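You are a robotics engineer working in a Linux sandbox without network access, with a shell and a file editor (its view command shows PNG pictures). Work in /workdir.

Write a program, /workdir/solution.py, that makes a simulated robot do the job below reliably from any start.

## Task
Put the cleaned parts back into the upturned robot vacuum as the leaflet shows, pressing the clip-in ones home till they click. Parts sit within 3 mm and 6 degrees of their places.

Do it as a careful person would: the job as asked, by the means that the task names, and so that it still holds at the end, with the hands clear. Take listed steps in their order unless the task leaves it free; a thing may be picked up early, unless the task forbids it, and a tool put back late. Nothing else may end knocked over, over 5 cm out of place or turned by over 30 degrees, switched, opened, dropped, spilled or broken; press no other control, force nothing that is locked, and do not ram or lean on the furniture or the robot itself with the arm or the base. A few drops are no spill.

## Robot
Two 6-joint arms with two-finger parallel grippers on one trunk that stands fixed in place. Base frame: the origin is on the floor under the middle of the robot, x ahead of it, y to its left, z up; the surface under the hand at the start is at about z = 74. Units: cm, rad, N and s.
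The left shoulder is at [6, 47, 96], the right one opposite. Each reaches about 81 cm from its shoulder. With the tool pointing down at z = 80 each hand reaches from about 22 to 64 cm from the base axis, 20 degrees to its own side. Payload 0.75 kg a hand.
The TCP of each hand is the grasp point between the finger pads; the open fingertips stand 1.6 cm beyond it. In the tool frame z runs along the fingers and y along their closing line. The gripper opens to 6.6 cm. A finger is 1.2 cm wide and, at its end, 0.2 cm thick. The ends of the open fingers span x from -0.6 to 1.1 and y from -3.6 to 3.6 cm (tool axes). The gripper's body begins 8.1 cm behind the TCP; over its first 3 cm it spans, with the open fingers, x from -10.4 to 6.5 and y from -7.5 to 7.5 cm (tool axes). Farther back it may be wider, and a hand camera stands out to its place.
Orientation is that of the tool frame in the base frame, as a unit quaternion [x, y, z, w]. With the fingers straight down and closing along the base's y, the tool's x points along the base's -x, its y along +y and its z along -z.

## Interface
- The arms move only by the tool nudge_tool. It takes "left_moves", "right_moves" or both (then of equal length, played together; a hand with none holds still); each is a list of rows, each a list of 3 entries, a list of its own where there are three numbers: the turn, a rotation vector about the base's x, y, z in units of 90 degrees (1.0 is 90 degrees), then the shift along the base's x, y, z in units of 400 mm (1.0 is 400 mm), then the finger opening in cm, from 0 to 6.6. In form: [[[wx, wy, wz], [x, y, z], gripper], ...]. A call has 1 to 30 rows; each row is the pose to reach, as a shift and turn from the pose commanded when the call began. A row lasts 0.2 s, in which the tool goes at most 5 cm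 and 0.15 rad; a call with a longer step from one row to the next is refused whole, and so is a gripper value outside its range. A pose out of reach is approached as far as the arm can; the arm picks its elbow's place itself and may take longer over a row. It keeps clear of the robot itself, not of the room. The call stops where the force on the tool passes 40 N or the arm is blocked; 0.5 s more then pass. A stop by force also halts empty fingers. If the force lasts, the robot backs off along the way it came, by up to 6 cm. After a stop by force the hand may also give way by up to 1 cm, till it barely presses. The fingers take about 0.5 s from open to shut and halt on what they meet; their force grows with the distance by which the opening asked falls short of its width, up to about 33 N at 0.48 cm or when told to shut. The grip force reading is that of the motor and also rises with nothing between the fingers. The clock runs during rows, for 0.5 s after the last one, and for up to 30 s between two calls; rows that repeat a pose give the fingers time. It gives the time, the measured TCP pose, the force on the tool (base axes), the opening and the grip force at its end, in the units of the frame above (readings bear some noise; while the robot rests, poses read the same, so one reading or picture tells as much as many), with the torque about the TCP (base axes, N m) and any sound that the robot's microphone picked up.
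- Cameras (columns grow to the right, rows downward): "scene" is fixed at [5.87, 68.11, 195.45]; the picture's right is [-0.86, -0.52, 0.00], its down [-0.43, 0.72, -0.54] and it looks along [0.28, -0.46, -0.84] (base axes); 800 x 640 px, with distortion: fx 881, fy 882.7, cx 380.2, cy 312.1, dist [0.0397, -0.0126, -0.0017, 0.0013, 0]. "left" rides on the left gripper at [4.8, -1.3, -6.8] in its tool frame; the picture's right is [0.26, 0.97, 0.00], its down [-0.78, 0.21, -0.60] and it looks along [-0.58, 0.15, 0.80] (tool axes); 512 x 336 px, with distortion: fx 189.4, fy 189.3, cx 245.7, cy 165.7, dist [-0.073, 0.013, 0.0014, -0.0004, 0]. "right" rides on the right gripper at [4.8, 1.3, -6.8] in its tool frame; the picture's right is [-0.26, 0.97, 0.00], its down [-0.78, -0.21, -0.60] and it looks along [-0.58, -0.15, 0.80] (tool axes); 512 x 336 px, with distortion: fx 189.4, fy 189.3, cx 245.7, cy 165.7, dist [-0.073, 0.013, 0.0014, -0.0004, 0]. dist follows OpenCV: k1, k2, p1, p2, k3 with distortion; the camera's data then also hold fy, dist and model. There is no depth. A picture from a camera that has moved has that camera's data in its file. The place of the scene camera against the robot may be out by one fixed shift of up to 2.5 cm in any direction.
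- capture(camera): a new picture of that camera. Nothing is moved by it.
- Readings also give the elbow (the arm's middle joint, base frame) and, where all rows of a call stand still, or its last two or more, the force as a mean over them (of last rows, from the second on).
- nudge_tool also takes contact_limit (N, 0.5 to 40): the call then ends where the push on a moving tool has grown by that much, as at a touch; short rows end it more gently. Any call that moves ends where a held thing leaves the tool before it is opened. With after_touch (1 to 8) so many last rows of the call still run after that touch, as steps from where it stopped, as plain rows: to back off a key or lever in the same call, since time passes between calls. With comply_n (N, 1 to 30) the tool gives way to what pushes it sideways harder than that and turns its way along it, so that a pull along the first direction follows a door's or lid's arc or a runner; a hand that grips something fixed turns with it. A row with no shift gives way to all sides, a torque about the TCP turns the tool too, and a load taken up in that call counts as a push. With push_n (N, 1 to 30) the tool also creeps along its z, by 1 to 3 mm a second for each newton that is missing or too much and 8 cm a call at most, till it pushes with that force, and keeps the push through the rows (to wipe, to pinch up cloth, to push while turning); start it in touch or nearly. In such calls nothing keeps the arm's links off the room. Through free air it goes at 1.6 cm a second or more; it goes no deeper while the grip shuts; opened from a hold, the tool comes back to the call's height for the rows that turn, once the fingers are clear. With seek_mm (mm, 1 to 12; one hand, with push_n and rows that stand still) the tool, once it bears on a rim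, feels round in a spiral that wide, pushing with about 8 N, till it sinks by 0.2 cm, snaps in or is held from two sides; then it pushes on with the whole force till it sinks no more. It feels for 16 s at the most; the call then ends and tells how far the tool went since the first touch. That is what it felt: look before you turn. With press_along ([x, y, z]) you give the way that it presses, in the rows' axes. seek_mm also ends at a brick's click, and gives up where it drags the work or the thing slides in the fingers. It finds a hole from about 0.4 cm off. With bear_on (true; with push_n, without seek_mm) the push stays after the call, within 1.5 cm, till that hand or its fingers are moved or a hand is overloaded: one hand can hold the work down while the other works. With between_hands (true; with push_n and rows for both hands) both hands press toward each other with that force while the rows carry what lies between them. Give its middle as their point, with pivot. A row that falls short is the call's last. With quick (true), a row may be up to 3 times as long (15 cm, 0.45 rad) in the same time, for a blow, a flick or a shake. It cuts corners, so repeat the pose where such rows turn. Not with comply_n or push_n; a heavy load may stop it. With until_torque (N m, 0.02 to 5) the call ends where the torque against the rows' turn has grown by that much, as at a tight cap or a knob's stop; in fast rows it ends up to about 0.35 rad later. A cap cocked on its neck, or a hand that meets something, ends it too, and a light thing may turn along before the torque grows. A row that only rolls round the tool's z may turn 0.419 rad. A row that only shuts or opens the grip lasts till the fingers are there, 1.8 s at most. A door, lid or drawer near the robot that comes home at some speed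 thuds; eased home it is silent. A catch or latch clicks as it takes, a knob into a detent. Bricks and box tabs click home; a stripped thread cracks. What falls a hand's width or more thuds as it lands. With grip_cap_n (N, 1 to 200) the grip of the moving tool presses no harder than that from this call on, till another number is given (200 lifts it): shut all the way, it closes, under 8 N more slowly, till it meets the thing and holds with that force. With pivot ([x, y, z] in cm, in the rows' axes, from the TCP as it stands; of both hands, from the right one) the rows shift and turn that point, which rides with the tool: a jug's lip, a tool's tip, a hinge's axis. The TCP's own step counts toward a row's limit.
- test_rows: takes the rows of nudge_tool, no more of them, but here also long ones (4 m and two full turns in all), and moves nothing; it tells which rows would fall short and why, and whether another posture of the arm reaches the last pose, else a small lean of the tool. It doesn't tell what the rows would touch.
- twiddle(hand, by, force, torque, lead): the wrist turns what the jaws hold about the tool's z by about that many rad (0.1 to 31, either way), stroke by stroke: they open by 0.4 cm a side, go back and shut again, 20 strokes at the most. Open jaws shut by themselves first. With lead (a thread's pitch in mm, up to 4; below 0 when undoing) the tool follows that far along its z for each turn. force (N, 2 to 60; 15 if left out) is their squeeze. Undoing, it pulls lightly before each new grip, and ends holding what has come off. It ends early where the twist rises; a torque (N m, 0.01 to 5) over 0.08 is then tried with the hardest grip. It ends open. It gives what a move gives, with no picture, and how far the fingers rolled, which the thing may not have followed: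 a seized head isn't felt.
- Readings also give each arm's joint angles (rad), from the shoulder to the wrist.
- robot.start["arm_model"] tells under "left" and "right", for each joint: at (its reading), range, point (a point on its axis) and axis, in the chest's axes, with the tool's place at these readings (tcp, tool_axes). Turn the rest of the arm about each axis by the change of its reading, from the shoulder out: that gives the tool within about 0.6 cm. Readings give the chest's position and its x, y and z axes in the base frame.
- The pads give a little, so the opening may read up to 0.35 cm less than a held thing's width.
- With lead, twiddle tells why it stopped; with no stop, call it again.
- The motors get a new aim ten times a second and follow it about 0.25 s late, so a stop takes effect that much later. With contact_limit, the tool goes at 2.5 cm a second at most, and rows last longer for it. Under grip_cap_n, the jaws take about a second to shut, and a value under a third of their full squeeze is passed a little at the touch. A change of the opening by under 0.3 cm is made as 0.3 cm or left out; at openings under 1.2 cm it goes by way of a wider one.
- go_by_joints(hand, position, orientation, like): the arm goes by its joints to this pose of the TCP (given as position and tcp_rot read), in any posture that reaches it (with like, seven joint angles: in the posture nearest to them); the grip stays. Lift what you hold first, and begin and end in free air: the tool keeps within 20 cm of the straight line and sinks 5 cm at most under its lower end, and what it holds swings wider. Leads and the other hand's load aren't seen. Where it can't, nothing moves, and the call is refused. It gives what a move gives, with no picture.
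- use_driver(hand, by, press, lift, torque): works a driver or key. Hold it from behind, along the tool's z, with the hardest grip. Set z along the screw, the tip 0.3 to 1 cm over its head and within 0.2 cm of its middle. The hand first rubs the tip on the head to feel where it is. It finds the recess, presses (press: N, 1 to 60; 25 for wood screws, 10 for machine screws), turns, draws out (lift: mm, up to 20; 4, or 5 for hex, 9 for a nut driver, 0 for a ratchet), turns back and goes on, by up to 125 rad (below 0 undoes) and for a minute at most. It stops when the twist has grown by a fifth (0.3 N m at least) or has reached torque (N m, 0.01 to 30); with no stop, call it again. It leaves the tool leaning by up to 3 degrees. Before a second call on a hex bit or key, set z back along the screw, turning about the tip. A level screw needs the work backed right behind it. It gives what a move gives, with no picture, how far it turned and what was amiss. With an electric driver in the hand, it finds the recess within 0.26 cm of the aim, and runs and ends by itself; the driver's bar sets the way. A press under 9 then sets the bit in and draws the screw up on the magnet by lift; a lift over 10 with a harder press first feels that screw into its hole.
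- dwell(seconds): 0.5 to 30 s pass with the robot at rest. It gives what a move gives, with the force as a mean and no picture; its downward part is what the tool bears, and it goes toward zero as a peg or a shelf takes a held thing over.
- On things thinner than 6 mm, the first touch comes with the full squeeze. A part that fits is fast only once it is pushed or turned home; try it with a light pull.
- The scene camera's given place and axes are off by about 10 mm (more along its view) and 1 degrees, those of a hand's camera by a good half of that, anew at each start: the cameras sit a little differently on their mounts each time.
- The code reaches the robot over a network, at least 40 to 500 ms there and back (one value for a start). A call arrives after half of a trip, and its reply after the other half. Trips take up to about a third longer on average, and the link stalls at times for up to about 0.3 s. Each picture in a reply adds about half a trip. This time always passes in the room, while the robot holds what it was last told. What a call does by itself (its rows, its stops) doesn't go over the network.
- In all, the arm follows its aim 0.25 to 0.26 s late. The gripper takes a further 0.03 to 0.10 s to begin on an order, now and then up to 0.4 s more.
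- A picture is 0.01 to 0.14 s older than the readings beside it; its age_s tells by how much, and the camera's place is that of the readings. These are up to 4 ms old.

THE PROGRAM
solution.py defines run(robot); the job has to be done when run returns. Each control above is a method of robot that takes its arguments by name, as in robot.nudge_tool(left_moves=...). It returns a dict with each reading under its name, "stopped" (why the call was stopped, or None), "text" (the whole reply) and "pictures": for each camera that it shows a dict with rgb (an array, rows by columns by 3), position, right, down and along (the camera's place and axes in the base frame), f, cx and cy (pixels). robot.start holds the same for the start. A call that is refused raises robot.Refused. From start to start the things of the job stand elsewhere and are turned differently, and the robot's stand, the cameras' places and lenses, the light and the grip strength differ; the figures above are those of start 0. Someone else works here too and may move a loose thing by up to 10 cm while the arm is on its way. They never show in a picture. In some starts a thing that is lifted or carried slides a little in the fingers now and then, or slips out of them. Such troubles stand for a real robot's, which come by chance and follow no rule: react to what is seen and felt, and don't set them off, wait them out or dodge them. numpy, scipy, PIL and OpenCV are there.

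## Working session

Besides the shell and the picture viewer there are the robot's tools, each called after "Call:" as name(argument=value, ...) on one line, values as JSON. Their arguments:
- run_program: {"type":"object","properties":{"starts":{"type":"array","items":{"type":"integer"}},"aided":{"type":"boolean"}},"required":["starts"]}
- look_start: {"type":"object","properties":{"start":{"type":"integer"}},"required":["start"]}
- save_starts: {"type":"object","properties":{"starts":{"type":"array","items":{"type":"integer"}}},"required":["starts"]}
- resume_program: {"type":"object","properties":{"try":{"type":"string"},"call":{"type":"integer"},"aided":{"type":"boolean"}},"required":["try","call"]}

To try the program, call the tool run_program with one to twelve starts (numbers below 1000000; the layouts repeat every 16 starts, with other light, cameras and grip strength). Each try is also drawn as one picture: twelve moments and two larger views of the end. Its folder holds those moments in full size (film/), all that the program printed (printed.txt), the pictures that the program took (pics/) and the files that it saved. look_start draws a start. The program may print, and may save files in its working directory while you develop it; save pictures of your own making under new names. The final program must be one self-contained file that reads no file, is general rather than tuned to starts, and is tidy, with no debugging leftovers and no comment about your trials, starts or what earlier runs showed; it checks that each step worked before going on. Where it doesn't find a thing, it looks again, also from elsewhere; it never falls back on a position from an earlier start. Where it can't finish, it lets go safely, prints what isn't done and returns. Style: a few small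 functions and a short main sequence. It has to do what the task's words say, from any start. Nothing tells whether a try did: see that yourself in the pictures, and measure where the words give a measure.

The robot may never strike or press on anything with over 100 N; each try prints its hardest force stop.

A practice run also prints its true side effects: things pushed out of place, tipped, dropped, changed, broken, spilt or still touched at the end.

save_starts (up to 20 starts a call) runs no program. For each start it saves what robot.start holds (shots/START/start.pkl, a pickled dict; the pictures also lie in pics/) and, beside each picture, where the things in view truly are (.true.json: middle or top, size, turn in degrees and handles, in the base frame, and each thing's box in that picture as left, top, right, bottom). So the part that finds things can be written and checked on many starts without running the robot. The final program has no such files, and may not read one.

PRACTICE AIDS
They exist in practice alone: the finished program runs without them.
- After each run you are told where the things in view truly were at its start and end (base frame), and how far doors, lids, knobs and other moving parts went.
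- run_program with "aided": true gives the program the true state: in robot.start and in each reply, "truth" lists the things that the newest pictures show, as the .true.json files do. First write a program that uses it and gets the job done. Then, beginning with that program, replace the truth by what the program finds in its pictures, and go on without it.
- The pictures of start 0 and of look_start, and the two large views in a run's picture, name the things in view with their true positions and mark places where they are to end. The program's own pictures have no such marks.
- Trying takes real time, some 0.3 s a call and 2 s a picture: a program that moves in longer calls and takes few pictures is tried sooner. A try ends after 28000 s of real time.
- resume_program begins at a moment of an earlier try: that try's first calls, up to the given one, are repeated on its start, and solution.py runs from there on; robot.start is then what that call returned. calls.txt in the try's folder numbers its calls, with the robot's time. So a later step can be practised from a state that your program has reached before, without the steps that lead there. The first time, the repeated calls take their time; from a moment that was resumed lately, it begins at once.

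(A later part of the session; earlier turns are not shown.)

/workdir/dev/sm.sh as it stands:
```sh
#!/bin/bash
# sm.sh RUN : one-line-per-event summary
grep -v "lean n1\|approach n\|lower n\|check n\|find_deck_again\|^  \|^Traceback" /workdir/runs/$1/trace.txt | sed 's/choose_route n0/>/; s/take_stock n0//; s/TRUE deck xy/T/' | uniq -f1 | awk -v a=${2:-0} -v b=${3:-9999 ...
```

```bash
cd /workdir; cat src/d_deck.py; cat dev/trace.py
```

```text
# ---------------------------------------------------------------- the vacuum and its parts

TABLE, DECK_HEIGHT, RADIUS = 74.0, 7.0, 15.5
ON_SIDE = pose((-2.7, 0, 1.6)) @ spin(Y, 90)
BAYS = [(both(6.11), both(2.91, 9.28)), (both(7.11), both(1.49, -1.15)), (both(7.11), both(1.49, 2.11)), (both(3.71), both(2.01, -7.01)),
        *((both(1.71, x), both(4.01, 0.48)) for x in (-11.3, 11.3)), *((both(0.37, x), both(1.21, 0.48)) for x in (-8, 8))]


def deck_shape():
    """The upturned vacuum. Its frame lies on the deck, with y toward the dust cassette's bay."""
    s = Shape(0.4)
    for x, y in BAYS:
        s.patch(x, y, 0, HOLLOW)
    s.ring(pose((0, -12.4, 0)), 1.66, 0, 0, MARK, HOLLOW).ring(pose(), 15.15, 0, 0, MARK, PALE)
    s.patch((7, 10.07), (6.2, 10.1), 0, WHITE)
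    for k in (-1, 1):
        s.patch(both(0.79, 12.39 * k), both(0.49, -5.9), 0.05, HOLLOW).patch(both(0.685, 3.6 * k), both(0.99, -12.2), 0.05, ANY)
        s.drum(pose((9.02 * k, -9.69, 0)), 0.27, (0, 0.88), 0.1, ANY, rims=(1,))
    return s


def slab(x, y, z, radius, tone, kind=SOLID):
    return Shape().box(both(x), both(y), (0, z), radius, tone, kind)


def plate_on_plug(plate, plug, tone):
    return slab(*plug, 0.8, 0.05, tone, ROUND).box(both(plate[0]), both(plate[1]), (0.8, 1), 0.05, tone, ROUND)


def window(shape, x, y, z, kind, tone, face=Z):
    """The four edges round an opening."""
    for (a, b), normal in zip([((x[0], y[0]), (x[1], y[0])), ((x[0], y[1]), (x[1], y[1])),
                               ((x[0], y[0]), (x[0], y[1])), ((x[1], y[0]), (x[1], y[1]))], (Y, -Y, X, -X)):
        shape.line((*a, z), (*b, z), face, normal, 0, kind, tone)
    return shape


def roller_shape(tone):
    s = Shape().drum(pose((0, 0, 1.4)) @ spin(Y, 90), 1.31, both(6.23), 0, tone, rims=())
    return s.box((-7, -6.23), both(1.39), (0, 2.8), 0.2, DARK).box((6.23, 7), both(1.39), (0, 2.8), 0.2, DARK)


def guard_shape():
    s = Shape(0.35).box(both(8.5), both(3.8), (0.78, 1.8), 0.04, YELLOW, ROUND)
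    s.lumps.clear()
    window(s, both(6.03), both(3.23), 1.8, ROUND, YELLOW).box(both(6.2), both(0.39), (1.4, 2.4), 0.04, YELLOW, ROUND)
    for k in (-1, 1):
        s.line((-7.3, 3.23 * k, 0.78), (7.3, 3.23 * k, 0.78), -Z, -k * Y, 0, ROUND, YELLOW)
        s.block(both(8.5), both(0.28, 3.52 * k), (0.78, 1.8), 0.04).block(both(0.6, 7.9 * k), both(3.8), (0.78, 1.8), 0.04)
        s.block(both(1.2, 7.23 * k), both(3.8), (1.55, 1.8), 0.04).box(both(0.27, 8 * k), both(1.1), (0, 0.78), 0.03, DARK, ROUND)
    return s


def cassette_shape():
    s = slab(6, 2.8, 4, 0.04, SLATE)
    s.lumps.clear()
    for k in (-1, 1):
        window(s, both(2.82, 2.93 * k), both(2.53), 4, SOLID, ANY)
        s.block(both(6), both(0.135, 2.665 * k), (0, 4), 0.04).block(both(0.125, 5.875 * k), both(2.8), (0, 4), 0.04)
    return s.block(both(0.11), both(2.8), (0, 4), 0.04).block(both(6), both(2.8), (0, 0.25), 0.04)


def wheel_shape():
    axle = pose((0, 0, 2.8)) @ spin(Y, 90)
    s = slab(1.62, 3.91, 3, 0.22, DARK).drum(axle, 2.6, both(0.95), 0.4, DARK)
    return s.ring(axle, 1.71, 0.95, 0, MARK, WHITE).ring(axle, 1.71, -0.95, 0, MARK, WHITE, -1)


def caster_shape():
    barrel = [(k * x, r * np.cos(a), 2.33 + 0.97 * r * np.sin(a)) for x, r in ((0.44, 1.11), (0.91, 0.66)) for k in (-1, 1)
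              for a in np.linspace(0, np.pi, 7)]
    return Shape(0.12).drum(pose(), 1.55, (0, 2.33), 0.05, PALE).facets(np.array(barrel), DARK)


def brush_shape():
    s = Shape(0.15).drum(pose(), 1.09, (0, 1.65), 0.08, ORANGE)
    for k in (-1, 1):
        s.drum(pose((0, 0, 1)) @ spin(Y, 90 * k), 0.24, (1, 2.2), 0.05, ORANGE, rims=(1,))
        a, b, c, d = [(k * x, y, 1.12) for x, y in ((2.2, -0.08), (4.6, -0.45), (4.6, 0.45), (2.2, 0.08))]
        s.line(a, b, Z, -Y, 0, MARK, DARK).line(b, c, Z, k * X, 0, MARK, DARK).line(c, d, Z, Y, 0, MARK, DARK)
        s.block(both(1.2, 3.4 * k), both(0.3), (1, 1.1), 0.03)
    return s


class Grasp:
    """The tool's pose in a part's frame, the part's width there, and how much worse than the best grasp it is.

    A rough grasp is good for turning a part over, but not for putting it in."""

    def __init__(self, tool, width, cost, rough):
        self.tool, self.width, self.cost, self.rough = tool, width, cost, rough
        self.opening, self.release = min(WIDE, width + 1.8), min(WIDE, width + 0.8)


def pinches(turns, points, width, cost=0.0, pitches=steps(55, 5), past=None, rest=pose()):
    """Grasps that close along y, turned by turns. The fingertips end at the point's height, or so far past the point."""
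    grasps = []
    for turn, point, pitch in [(t + flip, p, a) for t in turns for flip in (0, 180) for p in points for a in pitches]:
        raised = 0.49 * abs(np.sin(np.radians(pitch))) if past is None else 0
        tool = pose(np.add(point, raised * Z)) @ spin(Z, turn) @ spin(Y, pitch) @ DOWN @ pose((-0.33, 0, (past or 0) - TIP))
        grasps.append(Grasp(inv(rest) @ tool, width, cost + 0.3 * np.hypot(*point[:2]), past is not None))
    return grasps


class Kind:
    """A kind of part. Its frame lies in the middle of its underside, as it is to sit in the vacuum.

    usual is the share of its edges that a picture shows as a rule, and blob the patch of it that has its tone."""

    def __init__(self, name, shape, size, tone, usual, grasps, turns=(0, 180), rests=(pose(),), blob=None):
        self.name, self.shape, self.size, self.tone, self.usual = name, shape, np.array(size), tone, usual
        self.grasps, self.turns, self.rests, self.blob = grasps, turns, rests, blob
        self.corners = lattice(*[both(half) for half in (self.size[:2] if blob is None else np.array(blob)) / 2], (0, size[2]))
        for grasp in grasps:    # the camera ought to see the near end of a part in the hand
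            grasp.cost += np.clip(1.5 * (apply(inv(grasp.tool), self.corners)[:, 0].max() - 4.3), 0, 4)

    def doubt(self, rest):
        """The turns that a part may have against its footprint."""
        if self.blob is not None:
            return range(0, 180, 12)
        sides = np.abs(rest[:2, :3]) @ self.size
        return [a + b for a in (-8, 0, 8) for b in range(0, 180 if rest[2, 2] > 0.5 else 360, 90 if np.ptp(sides) < 2.5 else 180)]


def along(offsets, height):
    return [(x, 0, height) for x in offsets]


def filter_grasps():
    return pinches([0], [(0, 0, 0.55)], 4.6) + pinches([90], [(0, 0, 0.55)], 5.2, 0.3)


SLANTS = (-55, -50, -45, 45, 50, 55)
DECK = deck_shape()
CASING = Shape().drum(pose(), RADIUS, (-DECK_HEIGHT, -0.03), 0, ANY)
BATTERY = Kind("battery pack", slab(3.6, 1.9, 2.03, 0.3, BLUE).patch(both(2.53), both(1.22), 2.05, WHITE), (7.2, 3.8, 2), BLUE, 0.8,
               pinches([0], along((0, -1.5, 1.5), 0.95), 3.8))
COVER = Kind("battery cover", plate_on_plug((4.2, 2.5), (3.6, 1.9), DARK), (8.4, 5, 1), DARK, 0.85,
             pinches([0], along((0, -1, 1, -2.5, 2.5), 0.5), 5))
GREEN_ROLLER, RED_ROLLER = (Kind(name + " roller", roller_shape(tone), (14, 2.8, 2.8), tone, 0.7,
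                                 pinches([0], along((0, -3.4, 3.4, -5, 5), 0.9), 2.6)) for name, tone in (("green", GREEN), ("red", RED)))
GUARD = Kind("roller guard", guard_shape(), (17, 7.6, 2.4), YELLOW, 0.7, pinches([0], along((0, -4.7, 4.7), 1.5), 0.8))
CASSETTE = Kind("dust cassette", cassette_shape(), (12, 5.6, 4), STEEL, 0.6,
                pinches([0], along((0, -2.4, 2.4, -4, 4), 2.4), 5.6) + pinches([90], [(0, 0, 2.7)], 0.25, 0.5, steps(45, 5))
                + pinches([0], lattice(both(3.6), both(2.66), [3.3]), 0.25, 0, SLANTS, past=1)
                + pinches([90], lattice(both(5.87), both(0.5), [3.3]), 0.25, 0, SLANTS, past=1), turns=(0,))
FOAM = Kind("foam filter", slab(2.6, 2.3, 1.3, 0.08, DARK), (5.2, 4.6, 1.3), DARK, 0.85, filter_grasps())
PLEATED = Kind("pleated filter", window(slab(2.6, 2.3, 1.4, 0.05, TEAL), both(2.31), both(2), 1.4, MARK, TEAL), (5.2, 4.6, 1.4), TEAL, 0.65,
               filter_grasps())
LID = Kind("cassette lid", plate_on_plug((6, 2.8), (5.6, 2.4), STEEL), (12, 5.6, 1), STEEL, 0.75,
           pinches([0], along((0, -2.4, 2.4, -4, 4), 0.5), 5.6))
BRUSH = Kind("side brush", brush_shape(), (9.2, 2.2, 1.7), ORANGE, 0.75, pinches([0, -25, 25], [(0, 0, 0.5)], 2.2), blob=(2.2, 2.2))
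CASTER = Kind("swivel caster", caster_shape(), (3.1, 3.1, 3.4), DARK, 0.68, pinches(range(0, 180, 30), [(0, 0, 1.2)], 3.1), blob=(2, 2))
WHEEL = Kind("wheel unit", wheel_shape(), (3.2, 7.8, 5.4), DARK, 0.8,
             pinches([90], [(0, 0, 3.4)], 1.9) + pinches([0], [(0, 0, 3.88)], 5, 0.5, steps(70, 5), past=0.4)
             + pinches([90], [(0, 0, 1.1)], 5.3, rest=ON_SIDE), rests=(pose(), ON_SIDE))


class Step:
    """One of the leaflet's steps: the part, and where its underside is to sit on the deck (or in another part).

    It meets the rim of its bay so far above that seat, and is let go so far above it. Walls hide what lies in the bay."""

    def __init__(self, kind, seat, rim, release, bay=None, clips=True, within=None):
        self.kind, self.seat, self.rim, self.release, self.clips, self.within = kind, pose(seat), rim, release, clips, within
        self.walls = Shape()
        for k in (-1, 1) if bay else ():
            self.walls.block(both(5, k * (bay[0] + 5)), both(15), (-3, rim - 0.03))
            self.walls.block(both(15), both(5, k * (bay[1] + 5)), (-3, rim - 0.03))


STEPS = [Step(BATTERY, (0, -7.01, -2.8), 2.8, 2.0, (3.71, 2.01), clips=False),
         Step(COVER, (0, -7.01, -0.6), 0.6, 0.25, (3.71, 2.01)),
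         Step(GREEN_ROLLER, (0, 2.11, -2.2), 2.2, 1.45, (7.11, 1.49), clips=False),
         Step(RED_ROLLER, (0, -1.15, -2.2), 2.2, 1.45, (7.11, 1.49), clips=False),
         Step(GUARD, (0, 0.48, -0.8), 0.8, 0.2, (8.37, 1.21)),
         Step(CASSETTE, (0, 9.28, -3.5), 3.5, 1.3, (6.11, 2.91)),
         Step(FOAM, (2.93, 0, 0.25), 3.75, 3.33, clips=False, within=CASSETTE),
         Step(PLEATED, (2.93, 0, 1.55), 2.45, 2.03, clips=False, within=CASSETTE),
         Step(LID, (0, 0, 3.3), 0.7, 0.35, within=CASSETTE),
         Step(CASTER, (0, -12.4, -1.5), 1.5, 0.45, (1.66, 1.66)),
         *(Step(WHEEL, (x, 0.48, -3), 3, 0.3, (1.71, 4.01)) for x in (11.3, -11.3)),
         *(Step(BRUSH, (x, -9.69, 0), 0.88, 0.25) for x in (9.02, -9.02))]


# ======== dev tracing
import traceback
def fmt(T): x=untwist(T); return ('%s %s'%(x[:3].round(2).tolist(),np.degrees(x[3:]).round(1).tolist())).replace(',','')
STATE={}
def truth_of(kind,near):
    for l in LOG[::-1]:
        c=[t for t in l['r'].get('truth',[]) if t['name'].split()[-1]==kind.name.split()[-1] and (t['name'].split()[0]==kind.name.split()[0] or 'filter' not in t['name'])]
        v=[t for t in l['r'].get('truth',[]) if t['name']=='robot vacuum']
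        if c and v:
            D=pose(v[0]['centre'][:2]+[81.])@spin(Z,v[0]['yaw']); t=min(c,key=lambda t:np.linalg.norm(np.array(t['centre'])-near))
            return 'TRUE deck xy %s foot %.1f yaw %.0f tilt %s vac %s %s'%(apply(inv(D),t['centre'])[:2].round(1),t['foot_top_z'][0]-81,(t['yaw']-v[0]['yaw']+180)%360-180,t['tilt'],v[0]['centre'][:2],v[0]['yaw'])
        if l['call']=='capture': return ''
    return ''
def wrap(owner,name,after):
    f=globals()[name] if owner is None else getattr(owner,name)
    def g(*a,**k):
        n=NCALL[0]; r=f(*a,**k); msg=after(r,*a,**k)
        if msg: note(name,'n%d'%(NCALL[0]-n),' '.join(msg.split()))
        return r
    if owner is None: globals()[name]=g
    else: setattr(owner,name,g)
def tiltof(T): return int(round(np.degrees(np.arccos(-T[2,2]))*(1 if T[2,0]>0 else -1)))
def snap(b): LOG[-1]['bench']=dict(deck=b.deck,home=b.home,bounds=b.bounds,parts=[(p.kind.name,p.place,p.seated) for p in b.parts],arms={s:(a.zero,a.mount) for s,a in b.arms.items()})
wrap(None,'drag',lambda r,b,part,by:'%s by %s %s'%(part.kind.name,by,truth_of(part.kind,part.last_seen)))
wrap(None,'pull_vacuum',lambda r,b,step:'%.1f cm %.0f deg'%apart(b.home,b.deck))
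wrap(None,'choose_route',lambda r,b,step,part,sh:snap(b) or 'NONE %s at %s'%(part.kind.name,part.place[:3,3]) if r is None else snap(b) or '%s %s w%.1f tilt %d/%d turn %s from %s to %s'%(step.kind.name,r[0],r[1].width,tiltof(part.place@r[1].tool),tiltof(r[2]@r[1].tool),r[3],part.place[:2,3].round(),r[2][:2,3].round()))
def lastcap(): return [l for l in LOG if l['call']=='capture'][-1]
def _chk(r,load,picture=None,hiders=(),margin=0):
    lastcap().setdefault('fits',[]).append((load.part.kind.name,r.place))
    return 'q%.2f w%.2f held %s'%(r.quality/load.part.kind.usual,load.arm.width,fmt(load.held@load.grasp.tool))
wrap(Load,'check',_chk)
def _dk(r,b,p,step):
    lastcap().setdefault('fits',[]).append(('deck',r.place)); old=STATE.get('deck',b.deck); STATE['deck']=b.deck
    rel=''
    if b.load:
        rel='| rel '+fmt(inv(b.seat(step))@b.load.place@(spin(Z,180) if (inv(b.seat(step))@b.load.place)[0,0]<0 else np.eye(4)))+' '+truth_of(step.kind,b.load.place[:3,3]).split(' vac')[0]
    return 'q%.2f a%.0f d %s %s'%(r.quality,r.amount,untwist(inv(old)@b.deck)[:3].round(2),rel)
wrap(None,'find_deck_again',_dk)
def _fa(r,b,p,part):
    lastcap().setdefault('fits',[]).append((part.kind.name,part.place)); return None if r else 'NOT FOUND'
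wrap(None,'find_again',_fa)
wrap(Arm,'lower',lambda r,a,goal,point=TIP*Z:'above %.2f off %s rot %s F %s'%(r,(apply(a.tool,point)-apply(goal,point))[:2],np.degrees(untwist(a.tool@inv(goal))[3:]).round(1),a.force))
wrap(Arm,'approach',lambda r,a,goal,pts,w:'%s rot %s'%((apply(a.tool,pts)-apply(goal,pts)).mean(0),np.degrees(untwist(a.tool@inv(goal))[3:]).round(1)))
wrap(Arm,'lean',lambda r,a,f:'%s tip %s F %s'%(f[2],apply(a.tool,TIP*Z),a.force))
def _in(r,b,step,part):
    if part.place is None: return 'LOST '+truth_of(step.kind,part.last_seen)
    lastcap().setdefault('fits',[]).append((part.kind.name,part.place)); return '%s %s %s'%(r,fmt(inv(b.seat(step,part.place))@part.place),truth_of(step.kind,part.place[:3,3]))
wrap(None,'lies_in_bay',_in)
wrap(None,'press',lambda r,b,step,part:('HOME' if r else 'NOT HOME')+' clicked %s'%part.clicked)
wrap(None,'take_stock',lambda r,b,P:[p.kind.name for p in b.parts if p.place is None] and 'missing %s'%[p.kind.name for p in b.parts if p.place is None])
_send2=Arm.send
def send2(self,poses,**o):
    n=len(LOG); ok=_send2(self,poses,**o); r=LOG[-1]['r']
    if not ok: note('STOP',r['stopped'],[(k,v) for k,v in r.items() if 'reach' in k])
    for l in LOG[n:]:
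        if 'heard' in l['r']: note('HEARD',l['r']['heard'],'F',self.force)
    return ok
Arm.send=send2
```

```bash
cd /workdir; for s in 4 8 6; do echo == $s; dev/sm.sh 016_start$s | cut -c1-170; done
```

```text
== 4
[51] deck [51.8  -6.59 81.  ] -90.88649380318442
[96] > battery pack left w3.8 tilt 35/35 turn 180 from [44. 37.] to [45. -6.]
[99] find_again n0 NOT FOUND
[102] > battery pack left w3.8 tilt 35/35 turn 180 from [44. 32.] to [45. -6.]
[152] press n17 HOME clicked False
[156] > battery cover left w5.0 tilt 30/30 turn 0 from [63. 29.] to [45. -6.]
[223] HEARD snap F [ 3.6  4.4 17.2]
[225] press n21 HOME clicked True
[228] > green roller right w2.6 tilt 36/35 turn 0 from [ 44. -51.] to [54. -7.]
[283] press n16 HOME clicked False
[286] > red roller right w2.6 tilt -10/-10 turn 0 from [ 32. -25.] to [51. -7.]
[339] press n14 HOME clicked False
[342] > roller guard right w0.8 tilt -10/-10 turn 0 from [ 45. -35.] to [52. -7.]
[413] HEARD snap F [ 4.7  2.7 23. ]
[415] press n27 HOME clicked True
[442] pull_vacuum n27 3.2 cm 9 deg
[444] > dust cassette right w0.2 tilt -50/-50 turn None from [ 77. -26.] to [ 47. -47.]
[461] !! the fingers met something above the dust cassette
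[464] > NONE dust cassette at [ 77.04 -25.56 73.81]
[481] drag n17 dust cassette by [-12.22 -4.45 0. ] T [18.4 20.8] foot -7.0 yaw 46 tilt 90 vac [49.6, -9.1] -100.0
[482] STOP None [('right hand out of reach, approached as far as the arm can', 'row 3 (row 3: joint 6 at its end (1 is at the shou
[483] STOP None [('right hand out of reach, approached as far as the arm can', 'row 1 (row 1: joint 6 at its end (1 is at the shou
[484] STOP None [('right hand out of reach, approached as far as the arm can', 'row 1 (row 1: joint 6 at its end (1 is at the shou
[484] !! the right arm was stopped on its way
[485] STOP None [('right hand out of reach, approached as far as the arm can', 'row 1 (row 1: joint 6 at its end (1 is at the shou
[486] STOP None [('right hand out of reach, approached as far as the arm can', 'row 2 (row 2: joint 6 at its end (1 is at the shou
[487] STOP None [('right hand out of reach, approached as far as the arm can', 'row 1 (row 1: joint 6 at its end (1 is at the shou
[487] !! the right arm was stopped on its way
[488] STOP None [('right hand out of reach, approached as far as the arm can', 'row 1 (row 1: joint 6 at its end (1 is at the shou
[490] STOP None [('right hand out of reach, approached as far as the arm can', 'row 1 (row 1: joint 6 at its end (1 is at the shou
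[490] !! the right arm was stopped on its way
[491] STOP None [('right hand out of reach, approached as far as the arm can', 'row 1 (row 1: joint 6 at its end (1 is at the shou
[492] STOP None [('right hand out of reach, approached as far as the arm can', 'row 2 (row 2: joint 6 at its end (1 is at the shou
[493] STOP None [('right hand out of reach, approached as far as the arm can', 'row 2 (row 2: joint 6 at its end (1 is at the shou
[493] !! the right arm was stopped on its way
[494] STOP None [('right hand out of reach, approached as far as the arm can', 'row 4 (row 4: joint 6 at its end (1 is at the shou
[495] STOP None [('right hand out of reach, approached as far as the arm can', 'row 9 (row 9: joint 6 at its end (1 is at the shou
[496] STOP None [('right hand out of reach, approached as far as the arm can', 'row 4 (row 4: joint 6 at its end (1 is at the shou
[496] !! the right arm was stopped on its way
[496] STEP FAILED the dust cassette could not be brought to its place
[497] STOP None [('right hand out of reach, approached as far as the arm can', 'row 5 (row 5: joint 6 at its end (1 is at the shou
[498] STOP None [('right hand out of reach, approached as far as the arm can', 'row 4 (row 4: joint 6 at its end (1 is at the shou
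[499] STOP None [('right hand out of reach, approached as far as the arm can', 'row 3 (row 3: joint 6 at its end (1 is at the shou
[499] !! the right arm was stopped on its way
[499] END cpu 17.157316801 MB 273
== 8
[51] deck [38.06 -6.52 81.08] -87.68415577209402
[96] > battery pack left w3.8 tilt -10/-10 turn 180 from [31. 15.] to [31. -7.]
[149] press n13 HOME clicked False
[152] > battery cover left w5.0 tilt -10/-10 turn 0 from [38. 43.] to [31. -7.]
[201] HEARD snap F [ 0.   1.7 15.9]
[203] press n18 HOME clicked True
[208] > NONE green roller at [ 67.46 -25.79 74.11]
[222] drag n14 green roller by [-6.58 -2.39 0. ] T [20.5 26.3] foot -7.0 yaw -176 tilt 90 vac [37.7, -6.6] -88.0
[225] > NONE green roller at [ 65.09 -26.05 74.09]
[246] drag n21 green roller by [-3.5 -6.06 0. ] T [20.5 26.3] foot -7.0 yaw -176 tilt 90 vac [37.7, -6.6] -88.0
[248] > NONE green roller at [ 63.49 -27.11 74.1 ]
[263] drag n15 green roller by [-3.76 -1.37 0. ] T [21.8 22.5] foot -7.0 yaw -173 tilt 90 vac [37.7, -6.6] -88.0
[266] > green roller right w2.6 tilt -10/-10 turn 180 from [ 61. -27.] to [40. -6.]
[319] press n13 HOME clicked False
[322] > red roller right w2.6 tilt 5/5 turn 180 from [ 32. -26.] to [37. -7.]
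[372] press n13 HOME clicked False
[375] > roller guard right w0.8 tilt 15/15 turn 0 from [ 29. -39.] to [39. -6.]
[427] HEARD snap F [-1.5 -2.9 25.9]
[429] press n20 HOME clicked True
[432] > dust cassette right w0.2 tilt -10/-10 turn 0 from [ 52. -34.] to [47. -6.]
[495] HEARD snap F [ 3.5  4.1 21.3]
[497] press n24 HOME clicked True
[500] > foam filter right w4.6 tilt -5/-5 turn 180 from [ 44. -27.] to [47. -9.]
[548] press n18 NOT HOME clicked False
[551] lies_in_bay n3 False [-0.2 0.18 0.67] [-0.4 -2.0 0.5] T [3.1 9.2] foot -3.2 yaw 0 tilt 0 vac [37.6, -6.7] -89.0
[551] !! the foam filter lies askew
[551] locate n0 foam filter at [3.06 9.13 -2.73] [-3.1 0.4 -179.6] T [3.1 9.2] foot -3.2 yaw 0 tilt 0
[551] > NONE foam filter at [47.13 -9.53 78.37]
[551] !! no way was found to bring the foam filter to its place
[551] locate n0 foam filter at [3.06 9.13 -2.73] [-3.1 0.4 -179.6] T [3.1 9.2] foot -3.2 yaw 0 tilt 0
[551] > NONE foam filter at [47.13 -9.53 78.37]
[551] !! no way was found to bring the foam filter to its place
[551] locate n0 foam filter at [3.06 9.13 -2.73] [-3.1 0.4 -179.6] T [3.1 9.2] foot -3.2 yaw 0 tilt 0
[551] > NONE foam filter at [47.13 -9.53 78.37]
[551] !! no way was found to bring the foam filter to its place
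[551] locate n0 foam filter at [3.06 9.13 -2.73] [-3.1 0.4 -179.6] T [3.1 9.2] foot -3.2 yaw 0 tilt 0
[551] > NONE foam filter at [47.13 -9.53 78.37]
[551] !! no way was found to bring the foam filter to its place
[551] locate n0 foam filter at [3.06 9.13 -2.73] [-3.1 0.4 -179.6] T [3.1 9.2] foot -3.2 yaw 0 tilt 0
[551] > NONE foam filter at [47.13 -9.53 78.37]
[551] !! no way was found to bring the foam filter to its place
[551] STEP FAILED the foam filter could not be brought to its place
[552] END cpu 19.167332083 MB 276
== 6
[52] deck [39.26  3.26 81.02] -83.59489690940609
[97] > battery pack left w3.8 tilt 20/20 turn 0 from [24. 41.] to [32. 2.]
[109] STOP None [('left hand out of reach, approached as far as the arm can', "row 1 (row 1: the arm would meet the robot's body; 
[110] STOP None [('left hand out of reach, approached as far as the arm can', "row 1 (row 1: the arm would meet the robot's body; 
[111] STOP None [('left hand out of reach, approached as far as the arm can', "row 1 (row 1: the arm would meet the robot's body; 
[112] STOP None [('left hand out of reach, approached as far as the arm can', "row 1 (row 1: the arm would meet the robot's body; 
[113] STOP None [('left hand out of reach, approached as far as the arm can', "row 1 (row 1: the arm would meet the robot's body; 
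[114] !! the fingers met something above the battery pack
[117] > battery pack left w3.8 tilt -15/-15 turn 0 from [24. 41.] to [32. 2.]
[130] STOP None [('left hand out of reach, approached as far as the arm can', "row 1 (row 1: the arm would meet the robot's body; 
[131] STOP None [('left hand out of reach, approached as far as the arm can', "row 1 (row 1: the arm would meet the robot's body; 
[138] !! the fingers met something above the battery pack
[141] > battery pack left w3.8 tilt 25/25 turn 180 from [24. 41.] to [32. 2.]
[145] STOP None [('left hand out of reach, approached as far as the arm can', "row 2 (row 2: the arm would meet the robot's body; 
[146] STOP None [('left hand out of reach, approached as far as the arm can', "row 1 (row 1: the arm would meet the robot's body; 
[153] STOP None [('left hand out of reach, approached as far as the arm can', "row 1 (row 1: the arm would meet the robot's body; 
[154] STOP None [('left hand out of reach, approached as far as the arm can', "row 1 (row 1: the arm would meet the robot's body; 
[158] STOP None [('left hand out of reach, approached as far as the arm can', "row 3 (row 3: the arm would meet the robot's body; 
[159] STOP None [('left hand out of reach, approached as far as the arm can', "row 1 (row 1: the arm would meet the robot's body; 
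[163] STOP None [('left hand out of reach, approached as far as the arm can', "row 1 (row 1: the arm would meet the robot's body; 
[165] STOP None [('left hand out of reach, approached as far as the arm can', "row 1 (row 1: the arm would meet the robot's body; 
[166] STOP None [('left hand out of reach, approached as far as the arm can', "row 1 (row 1: the arm would meet the robot's body; 
[168] STOP None [('left hand out of reach, approached as far as the arm can', "row 1 (row 1: the arm would meet the robot's body; 
[169] STOP None [('left hand out of reach, approached as far as the arm can', "row 1 (row 1: the arm would meet the robot's body; 
[171] STOP None [('left hand out of reach, approached as far as the arm can', "row 3 (row 3: the arm would meet the robot's body; 
[172] STOP None [('left hand out of reach, approached as far as the arm can', "row 1 (row 1: the arm would meet the robot's body; 
[174] STOP None [('left hand out of reach, approached as far as the arm can', "row 1 (row 1: the arm would meet the robot's body; 
[176] STOP None [('left hand out of reach, approached as far as the arm can', "row 1 (row 1: the arm would meet the robot's body; 
[177] STOP None [('left hand out of reach, approached as far as the arm can', "row 1 (row 1: the arm would meet the robot's body; 
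[178] STOP None [('left hand out of reach, approached as far as the arm can', "row 1 (row 1: the arm would meet the robot's body; 
[179] STOP None [('left hand out of reach, approached as far as the arm can', "row 1 (row 1: the arm would meet the robot's body; 
[181] STOP None [('left hand out of reach, approached as far as the arm can', "row 1 (row 1: the arm would meet the robot's body; 
[182] STOP None [('left hand out of reach, approached as far as the arm can', "row 1 (row 1: the arm would meet the robot's body; 
[183] STOP None [('left hand out of reach, approached as far as the arm can', "row 1 (row 1: the arm would meet the robot's body; 
[184] STOP None [('left hand out of reach, approached as far as the arm can', "row 3 (row 3: the arm would meet the robot's body; 
[185] STOP None [('left hand out of reach, approached as far as the arm can', "row 1 (row 1: the arm would meet the robot's body; 
[189] STOP None [('left hand out of reach, approached as far as the arm can', "row 1 (row 1: the arm would meet the robot's body; 
[190] STOP None [('left hand out of reach, approached as far as the arm can', "row 1 (row 1: the arm would meet the robot's body; 
[191] STOP None [('left hand out of reach, approached as far as the arm can', "row 1 (row 1: the arm would meet the robot's body; 
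[192] STOP None [('left hand out of reach, approached as far as the arm can', "row 1 (row 1: the arm would meet the robot's body; 
[193] STOP None [('left hand out of reach, approached as far as the arm can', "row 1 (row 1: the arm would meet the robot's body; 
[194] STOP None [('left hand out of reach, approached as far as the arm can', "row 1 (row 1: the arm would meet the robot's body; 
[195] STOP None [('left hand out of reach, approached as far as the arm can', "row 1 (row 1: the arm would meet the robot's body; 
[197] STOP None [('left hand out of reach, approached as far as the arm can', "row 4 (row 4: the arm would meet the robot's body; 
[198] STOP None [('left hand out of reach, approached as far as the arm can', "row 1 (row 1: the arm would meet the robot's body; 
[199] STOP None [('left hand out of reach, approached as far as the arm can', "row 1 (row 1: the arm would meet the robot's body; 
[200] STOP None [('left hand out of reach, approached as far as the arm can', "row 1 (row 1: the arm would meet the robot's body; 
[204] STOP None [('left hand out of reach, approached as far as the arm can', "row 1 (row 1: the arm would meet the robot's body; 
[205] STOP None [('left hand out of reach, approached as far as the arm can', "row 1 (row 1: the arm would meet the robot's body; 
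[206] STOP None [('left hand out of reach, approached as far as the arm can', "row 1 (row 1: the arm would meet the robot's body; 
[207] STOP None [('left hand out of reach, approached as far as the arm can', "row 1 (row 1: the arm would meet the robot's body; 
[209] STOP None [('left hand out of reach, approached as far as the arm can', "row 1 (row 1: the arm would meet the robot's body; 
[210] STOP None [('left hand out of reach, approached as far as the arm can', "row 4 (row 4: the arm would meet the robot's body; 
[211] STOP None [('left hand out of reach, approached as far as the arm can', "row 1 (row 1: the arm would meet the robot's body; 
[212] STOP None [('left hand out of reach, approached as far as the arm can', "row 1 (row 1: the arm would meet the robot's body; 
[213] STOP None [('left hand out of reach, approached as far as the arm can', "row 1 (row 1: the arm would meet the robot's body; 
[214] STOP None [('left hand out of reach, approached as far as the arm can', "row 1 (row 1: the arm would meet the robot's body; 
[215] STOP None [('left hand out of reach, approached as far as the arm can', "row 1 (row 1: the arm would meet the robot's body; 
[220] STOP None [('left hand out of reach, approached as far as the arm can', "row 1 (row 1: the arm would meet the robot's body; 
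[221] STOP None [('left hand out of reach, approached as far as the arm can', "row 1 (row 1: the arm would meet the robot's body; 
[225] STOP None [('left hand out of reach, approached as far as the arm can', "row 1 (row 1: the arm would meet the robot's body; 
[230] STOP None [('left hand out of reach, approached as far as the arm can', "row 1 (row 1: the arm would meet the robot's body; 
[233] STOP None [('left hand out of reach, approached as far as the arm can', "row 1 (row 1: the arm would meet the robot's body; 
[235] STOP None [('left hand out of reach, approached as far as the arm can', "row 1 (row 1: the arm would meet the robot's body; 
[238] STOP None [('left hand out of reach, approached as far as the arm can', "row 1 (row 1: the arm would meet the robot's body; 
[239] STOP None [('left hand out of reach, approached as far as the arm can', "row 1 (row 1: the arm would meet the robot's body; 
[240] STOP None [('left hand out of reach, approached as far as the arm can', "row 2 (row 2: the arm would meet the robot's body; 
[241] STOP None [('left hand out of reach, approached as far as the arm can', "row 1 (row 1: the arm would meet the robot's body; 
[243] STOP None [('left hand out of reach, approached as far as the arm can', "row 1 (row 1: the arm would meet the robot's body; 
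[243] !! the fingers met something above the battery pack
[246] > battery pack left w3.8 tilt 20/20 turn 0 from [24. 41.] to [32. 2.]
[262] STOP None [('left hand out of reach, approached as far as the arm can', "row 1 (row 1: the arm would meet the robot's body; 
[263] STOP None [('left hand out of reach, approached as far as the arm can', "row 1 (row 1: the arm would meet the robot's body; 
[265] STOP None [('left hand out of reach, approached as far as the arm can', "row 1 (row 1: the arm would meet the robot's body; 
[267] !! the fingers met something above the battery pack
[270] > battery pack left w3.8 tilt -20/-20 turn 180 from [24. 41.] to [32. 2.]
[275] STOP None [('left hand out of reach, approached as far as the arm can', "row 1 (row 1: the arm would meet the robot's body; 
[276] STOP None [('left hand out of reach, approached as far as the arm can', "row 1 (row 1: the arm would meet the robot's body; 
[279] STOP None [('left hand out of reach, approached as far as the arm can', "row 1 (row 1: the arm would meet the robot's body; 
[280] STOP None [('left hand out of reach, approached as far as the arm can', "row 1 (row 1: the arm would meet the robot's body; 
[281] STOP None [('left hand out of reach, approached as far as the arm can', "row 1 (row 1: the arm would meet the robot's body; 
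[283] STOP None [('left hand out of reach, approached as far as the arm can', "row 1 (row 1: the arm would meet the robot's body; 
[284] STOP None [('left hand out of reach, approached as far as the arm can', "row 1 (row 1: the arm would meet the robot's body; 
[286] STOP None [('left hand out of reach, approached as far as the arm can', "row 1 (row 1: the arm would meet the robot's body; 
[287] STOP None [('left hand out of reach, approached as far as the arm can', "row 4 (row 4: the arm would meet the robot's body; 
[288] STOP None [('left hand out of reach, approached as far as the arm can', "row 1 (row 1: the arm would meet the robot's body; 
[289] STOP None [('left hand out of reach, approached as far as the arm can', "row 1 (row 1: the arm would meet the robot's body; 
[296] STOP None [('left hand out of reach, approached as far as the arm can', "row 1 (row 1: the arm would meet the robot's body; 
[297] STOP None [('left hand out of reach, approached as far as the arm can', "row 1 (row 1: the arm would meet the robot's body; 
[298] STOP None [('left hand out of reach, approached as far as the arm can', "row 1 (row 1: the arm would meet the robot's body; 
[299] STOP None [('left hand out of reach, approached as far as the arm can', "row 1 (row 1: the arm would meet the robot's body; 
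[302] STOP None [('left hand out of reach, approached as far as the arm can', "row 1 (row 1: the arm would meet the robot's body; 
[303] STOP None [('left hand out of reach, approached as far as the arm can', "row 1 (row 1: the arm would meet the robot's body; 
[304] STOP None [('left hand out of reach, approached as far as the arm can', "row 1 (row 1: the arm would meet the robot's body; 
[306] !! the fingers met something above the battery pack
[309] > battery pack left w3.8 tilt -15/-15 turn 0 from [24. 41.] to [32. 2.]
[324] STOP None [('left hand out of reach, approached as far as the arm can', "row 1 (row 1: the arm would meet the robot's body; 
[368] press n12 HOME clicked False
[371] > battery cover left w5.0 tilt 0/0 turn 0 from [50. 49.] to [32. 2.]
[373] find_again n0 NOT FOUND
[375] > battery cover left w5.0 tilt 0/0 turn 0 from [53. 54.] to [32. 2.]
[424] HEARD snap F [-0.3 -0.7 18.4]
[426] press n17 HOME clicked True
[430] > green roller right w2.6 tilt -10/-10 turn 0 from [ 31. -24.] to [41. 4.]
[481] press n14 HOME clicked False
[485] > red roller right w2.6 tilt 20/20 turn 0 from [ 24. -24.] to [38. 3.]
[500] STOP None [('right hand out of reach, approached as far as the arm can', "row 1 (row 1: the arm would meet the robot's body;
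[502] STOP None [('right hand out of reach, approached as far as the arm can', "row 1 (row 1: the arm would meet the robot's body;
[503] STOP None [('right hand out of reach, approached as far as the arm can', "row 1 (row 1: the arm would meet the robot's body;
[505] !! the fingers met something above the red roller
[507] > red roller right w2.6 tilt -5/-5 turn 0 from [ 24. -24.] to [38. 3.]
[527] !! a part is no longer in the fingers
[530]  missing ['side brush']
[533] > red roller right w2.6 tilt 20/20 turn 0 from [ 24. -15.] to [38. 3.]
[537] STOP None [('right hand out of reach, approached as far as the arm can', "row 2 (row 2: the arm would meet the robot's body;
[551] STOP None [('right hand out of reach, approached as far as the arm can', "row 1 (row 1: the arm would meet the robot's body;
[552] !! the fingers met something above the red roller
[554] > red roller right w2.6 tilt -10/-10 turn 180 from [ 24. -15.] to [38. 3.]
[557] STOP None [('right hand out of reach, approached as far as the arm can', "row 5 (row 5: the arm would meet the robot's body;
[603] press n13 HOME clicked False
[606] > roller guard right w0.8 tilt -5/-5 turn 0 from [ 40. -27.] to [40. 3.]
[661] HEARD snap F [ 5.2  6.5 24.1]
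[663] press n22 HOME clicked True
[666] > dust cassette right w5.6 tilt -20/-20 turn None from [ 65. -14.] to [ 32. -27.]
[715] > dust cassette right w0.2 tilt 36/35 turn 0 from [ 32. -27.] to [48. 4.]
[782] HEARD snap F [-2.8  2.  20.9]
[784] press n22 HOME clicked True
[788] > NONE foam filter at [ 39.02 -43.78 73.49]
[802] drag n14 foam filter by [3.06 2.57 0. ] T [45.3 -3. ] foot -7.0 yaw 12 tilt 0 vac [39.0, 3.4] -84.0
[804] > foam filter right w5.2 tilt 30/30 turn 0 from [ 41. -42.] to [49. 1.]
[851] press n16 HOME clicked False
[855] > pleated filter right w4.6 tilt 35/34 turn 180 from [ 24. -38.] to [49. 1.]
[904] press n16 HOME clicked False
[909] > NONE cassette lid at [ 68.5 -28.57 73.92]
[930] drag n21 cassette lid by [-7. 0. 0.] T [33.8 19.4] foot -7.0 yaw 161 tilt 0 vac [39.0, 3.4] -84.0
[933] > cassette lid right w5.6 tilt -30/-30 turn 180 from [ 62. -28.] to [48. 4.]
[1055] HEARD snap F [ 1.8 -2.1 17.2]
[1057] press n20 HOME clicked True
[1060] > swivel caster left w3.1 tilt 5/5 turn 0 from [37. 36.] to [27. 2.]
[1126] HEARD snap F [-0.7 -0.9 19.2]
[1128] press n18 HOME clicked True
[1130] > wheel unit left w5.3 tilt 5/5 turn None from [29. 30.] to [47. 50.]
[1167] > wheel unit left w5.0 tilt -40/50 turn None from [47. 49.] to [34. -6.]
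[1209] locate n0 wheel unit at [8.3 -6.4 0.0] [-0.0 0.0 90.0] T [ 8.6 -6.2] foot 0.0 yaw -90 tilt 0
[1209] > wheel unit right w1.9 tilt 0/0 turn 0 from [34. -6.] to [41. -8.]
[1280] HEARD snap F [ 7.5  7.4 27.3]
[1282] press n28 HOME clicked True
[1286] > wheel unit left w1.9 tilt 0/-1 turn 0 from [37. 27.] to [38. 15.]
[1342] HEARD snap F [ 5.8 -3.3 17.1]
[1344] press n18 HOME clicked True
[1346] > side brush left w2.2 tilt -10/-10 turn 180 from [47. 32.] to [31. -7.]
[1399] HEARD snap F [-0.8  1.8 21.4]
[1401] press n21 HOME clicked True
[1404] > side brush left w2.2 tilt 0/0 turn 0 from [56. 34.] to [29. 11.]
[1453] HEARD snap F [ 0.3 -0.7 26.5]
[1455] press n19 HOME clicked True
[1457] END cpu 41.762294817 MB 290
```

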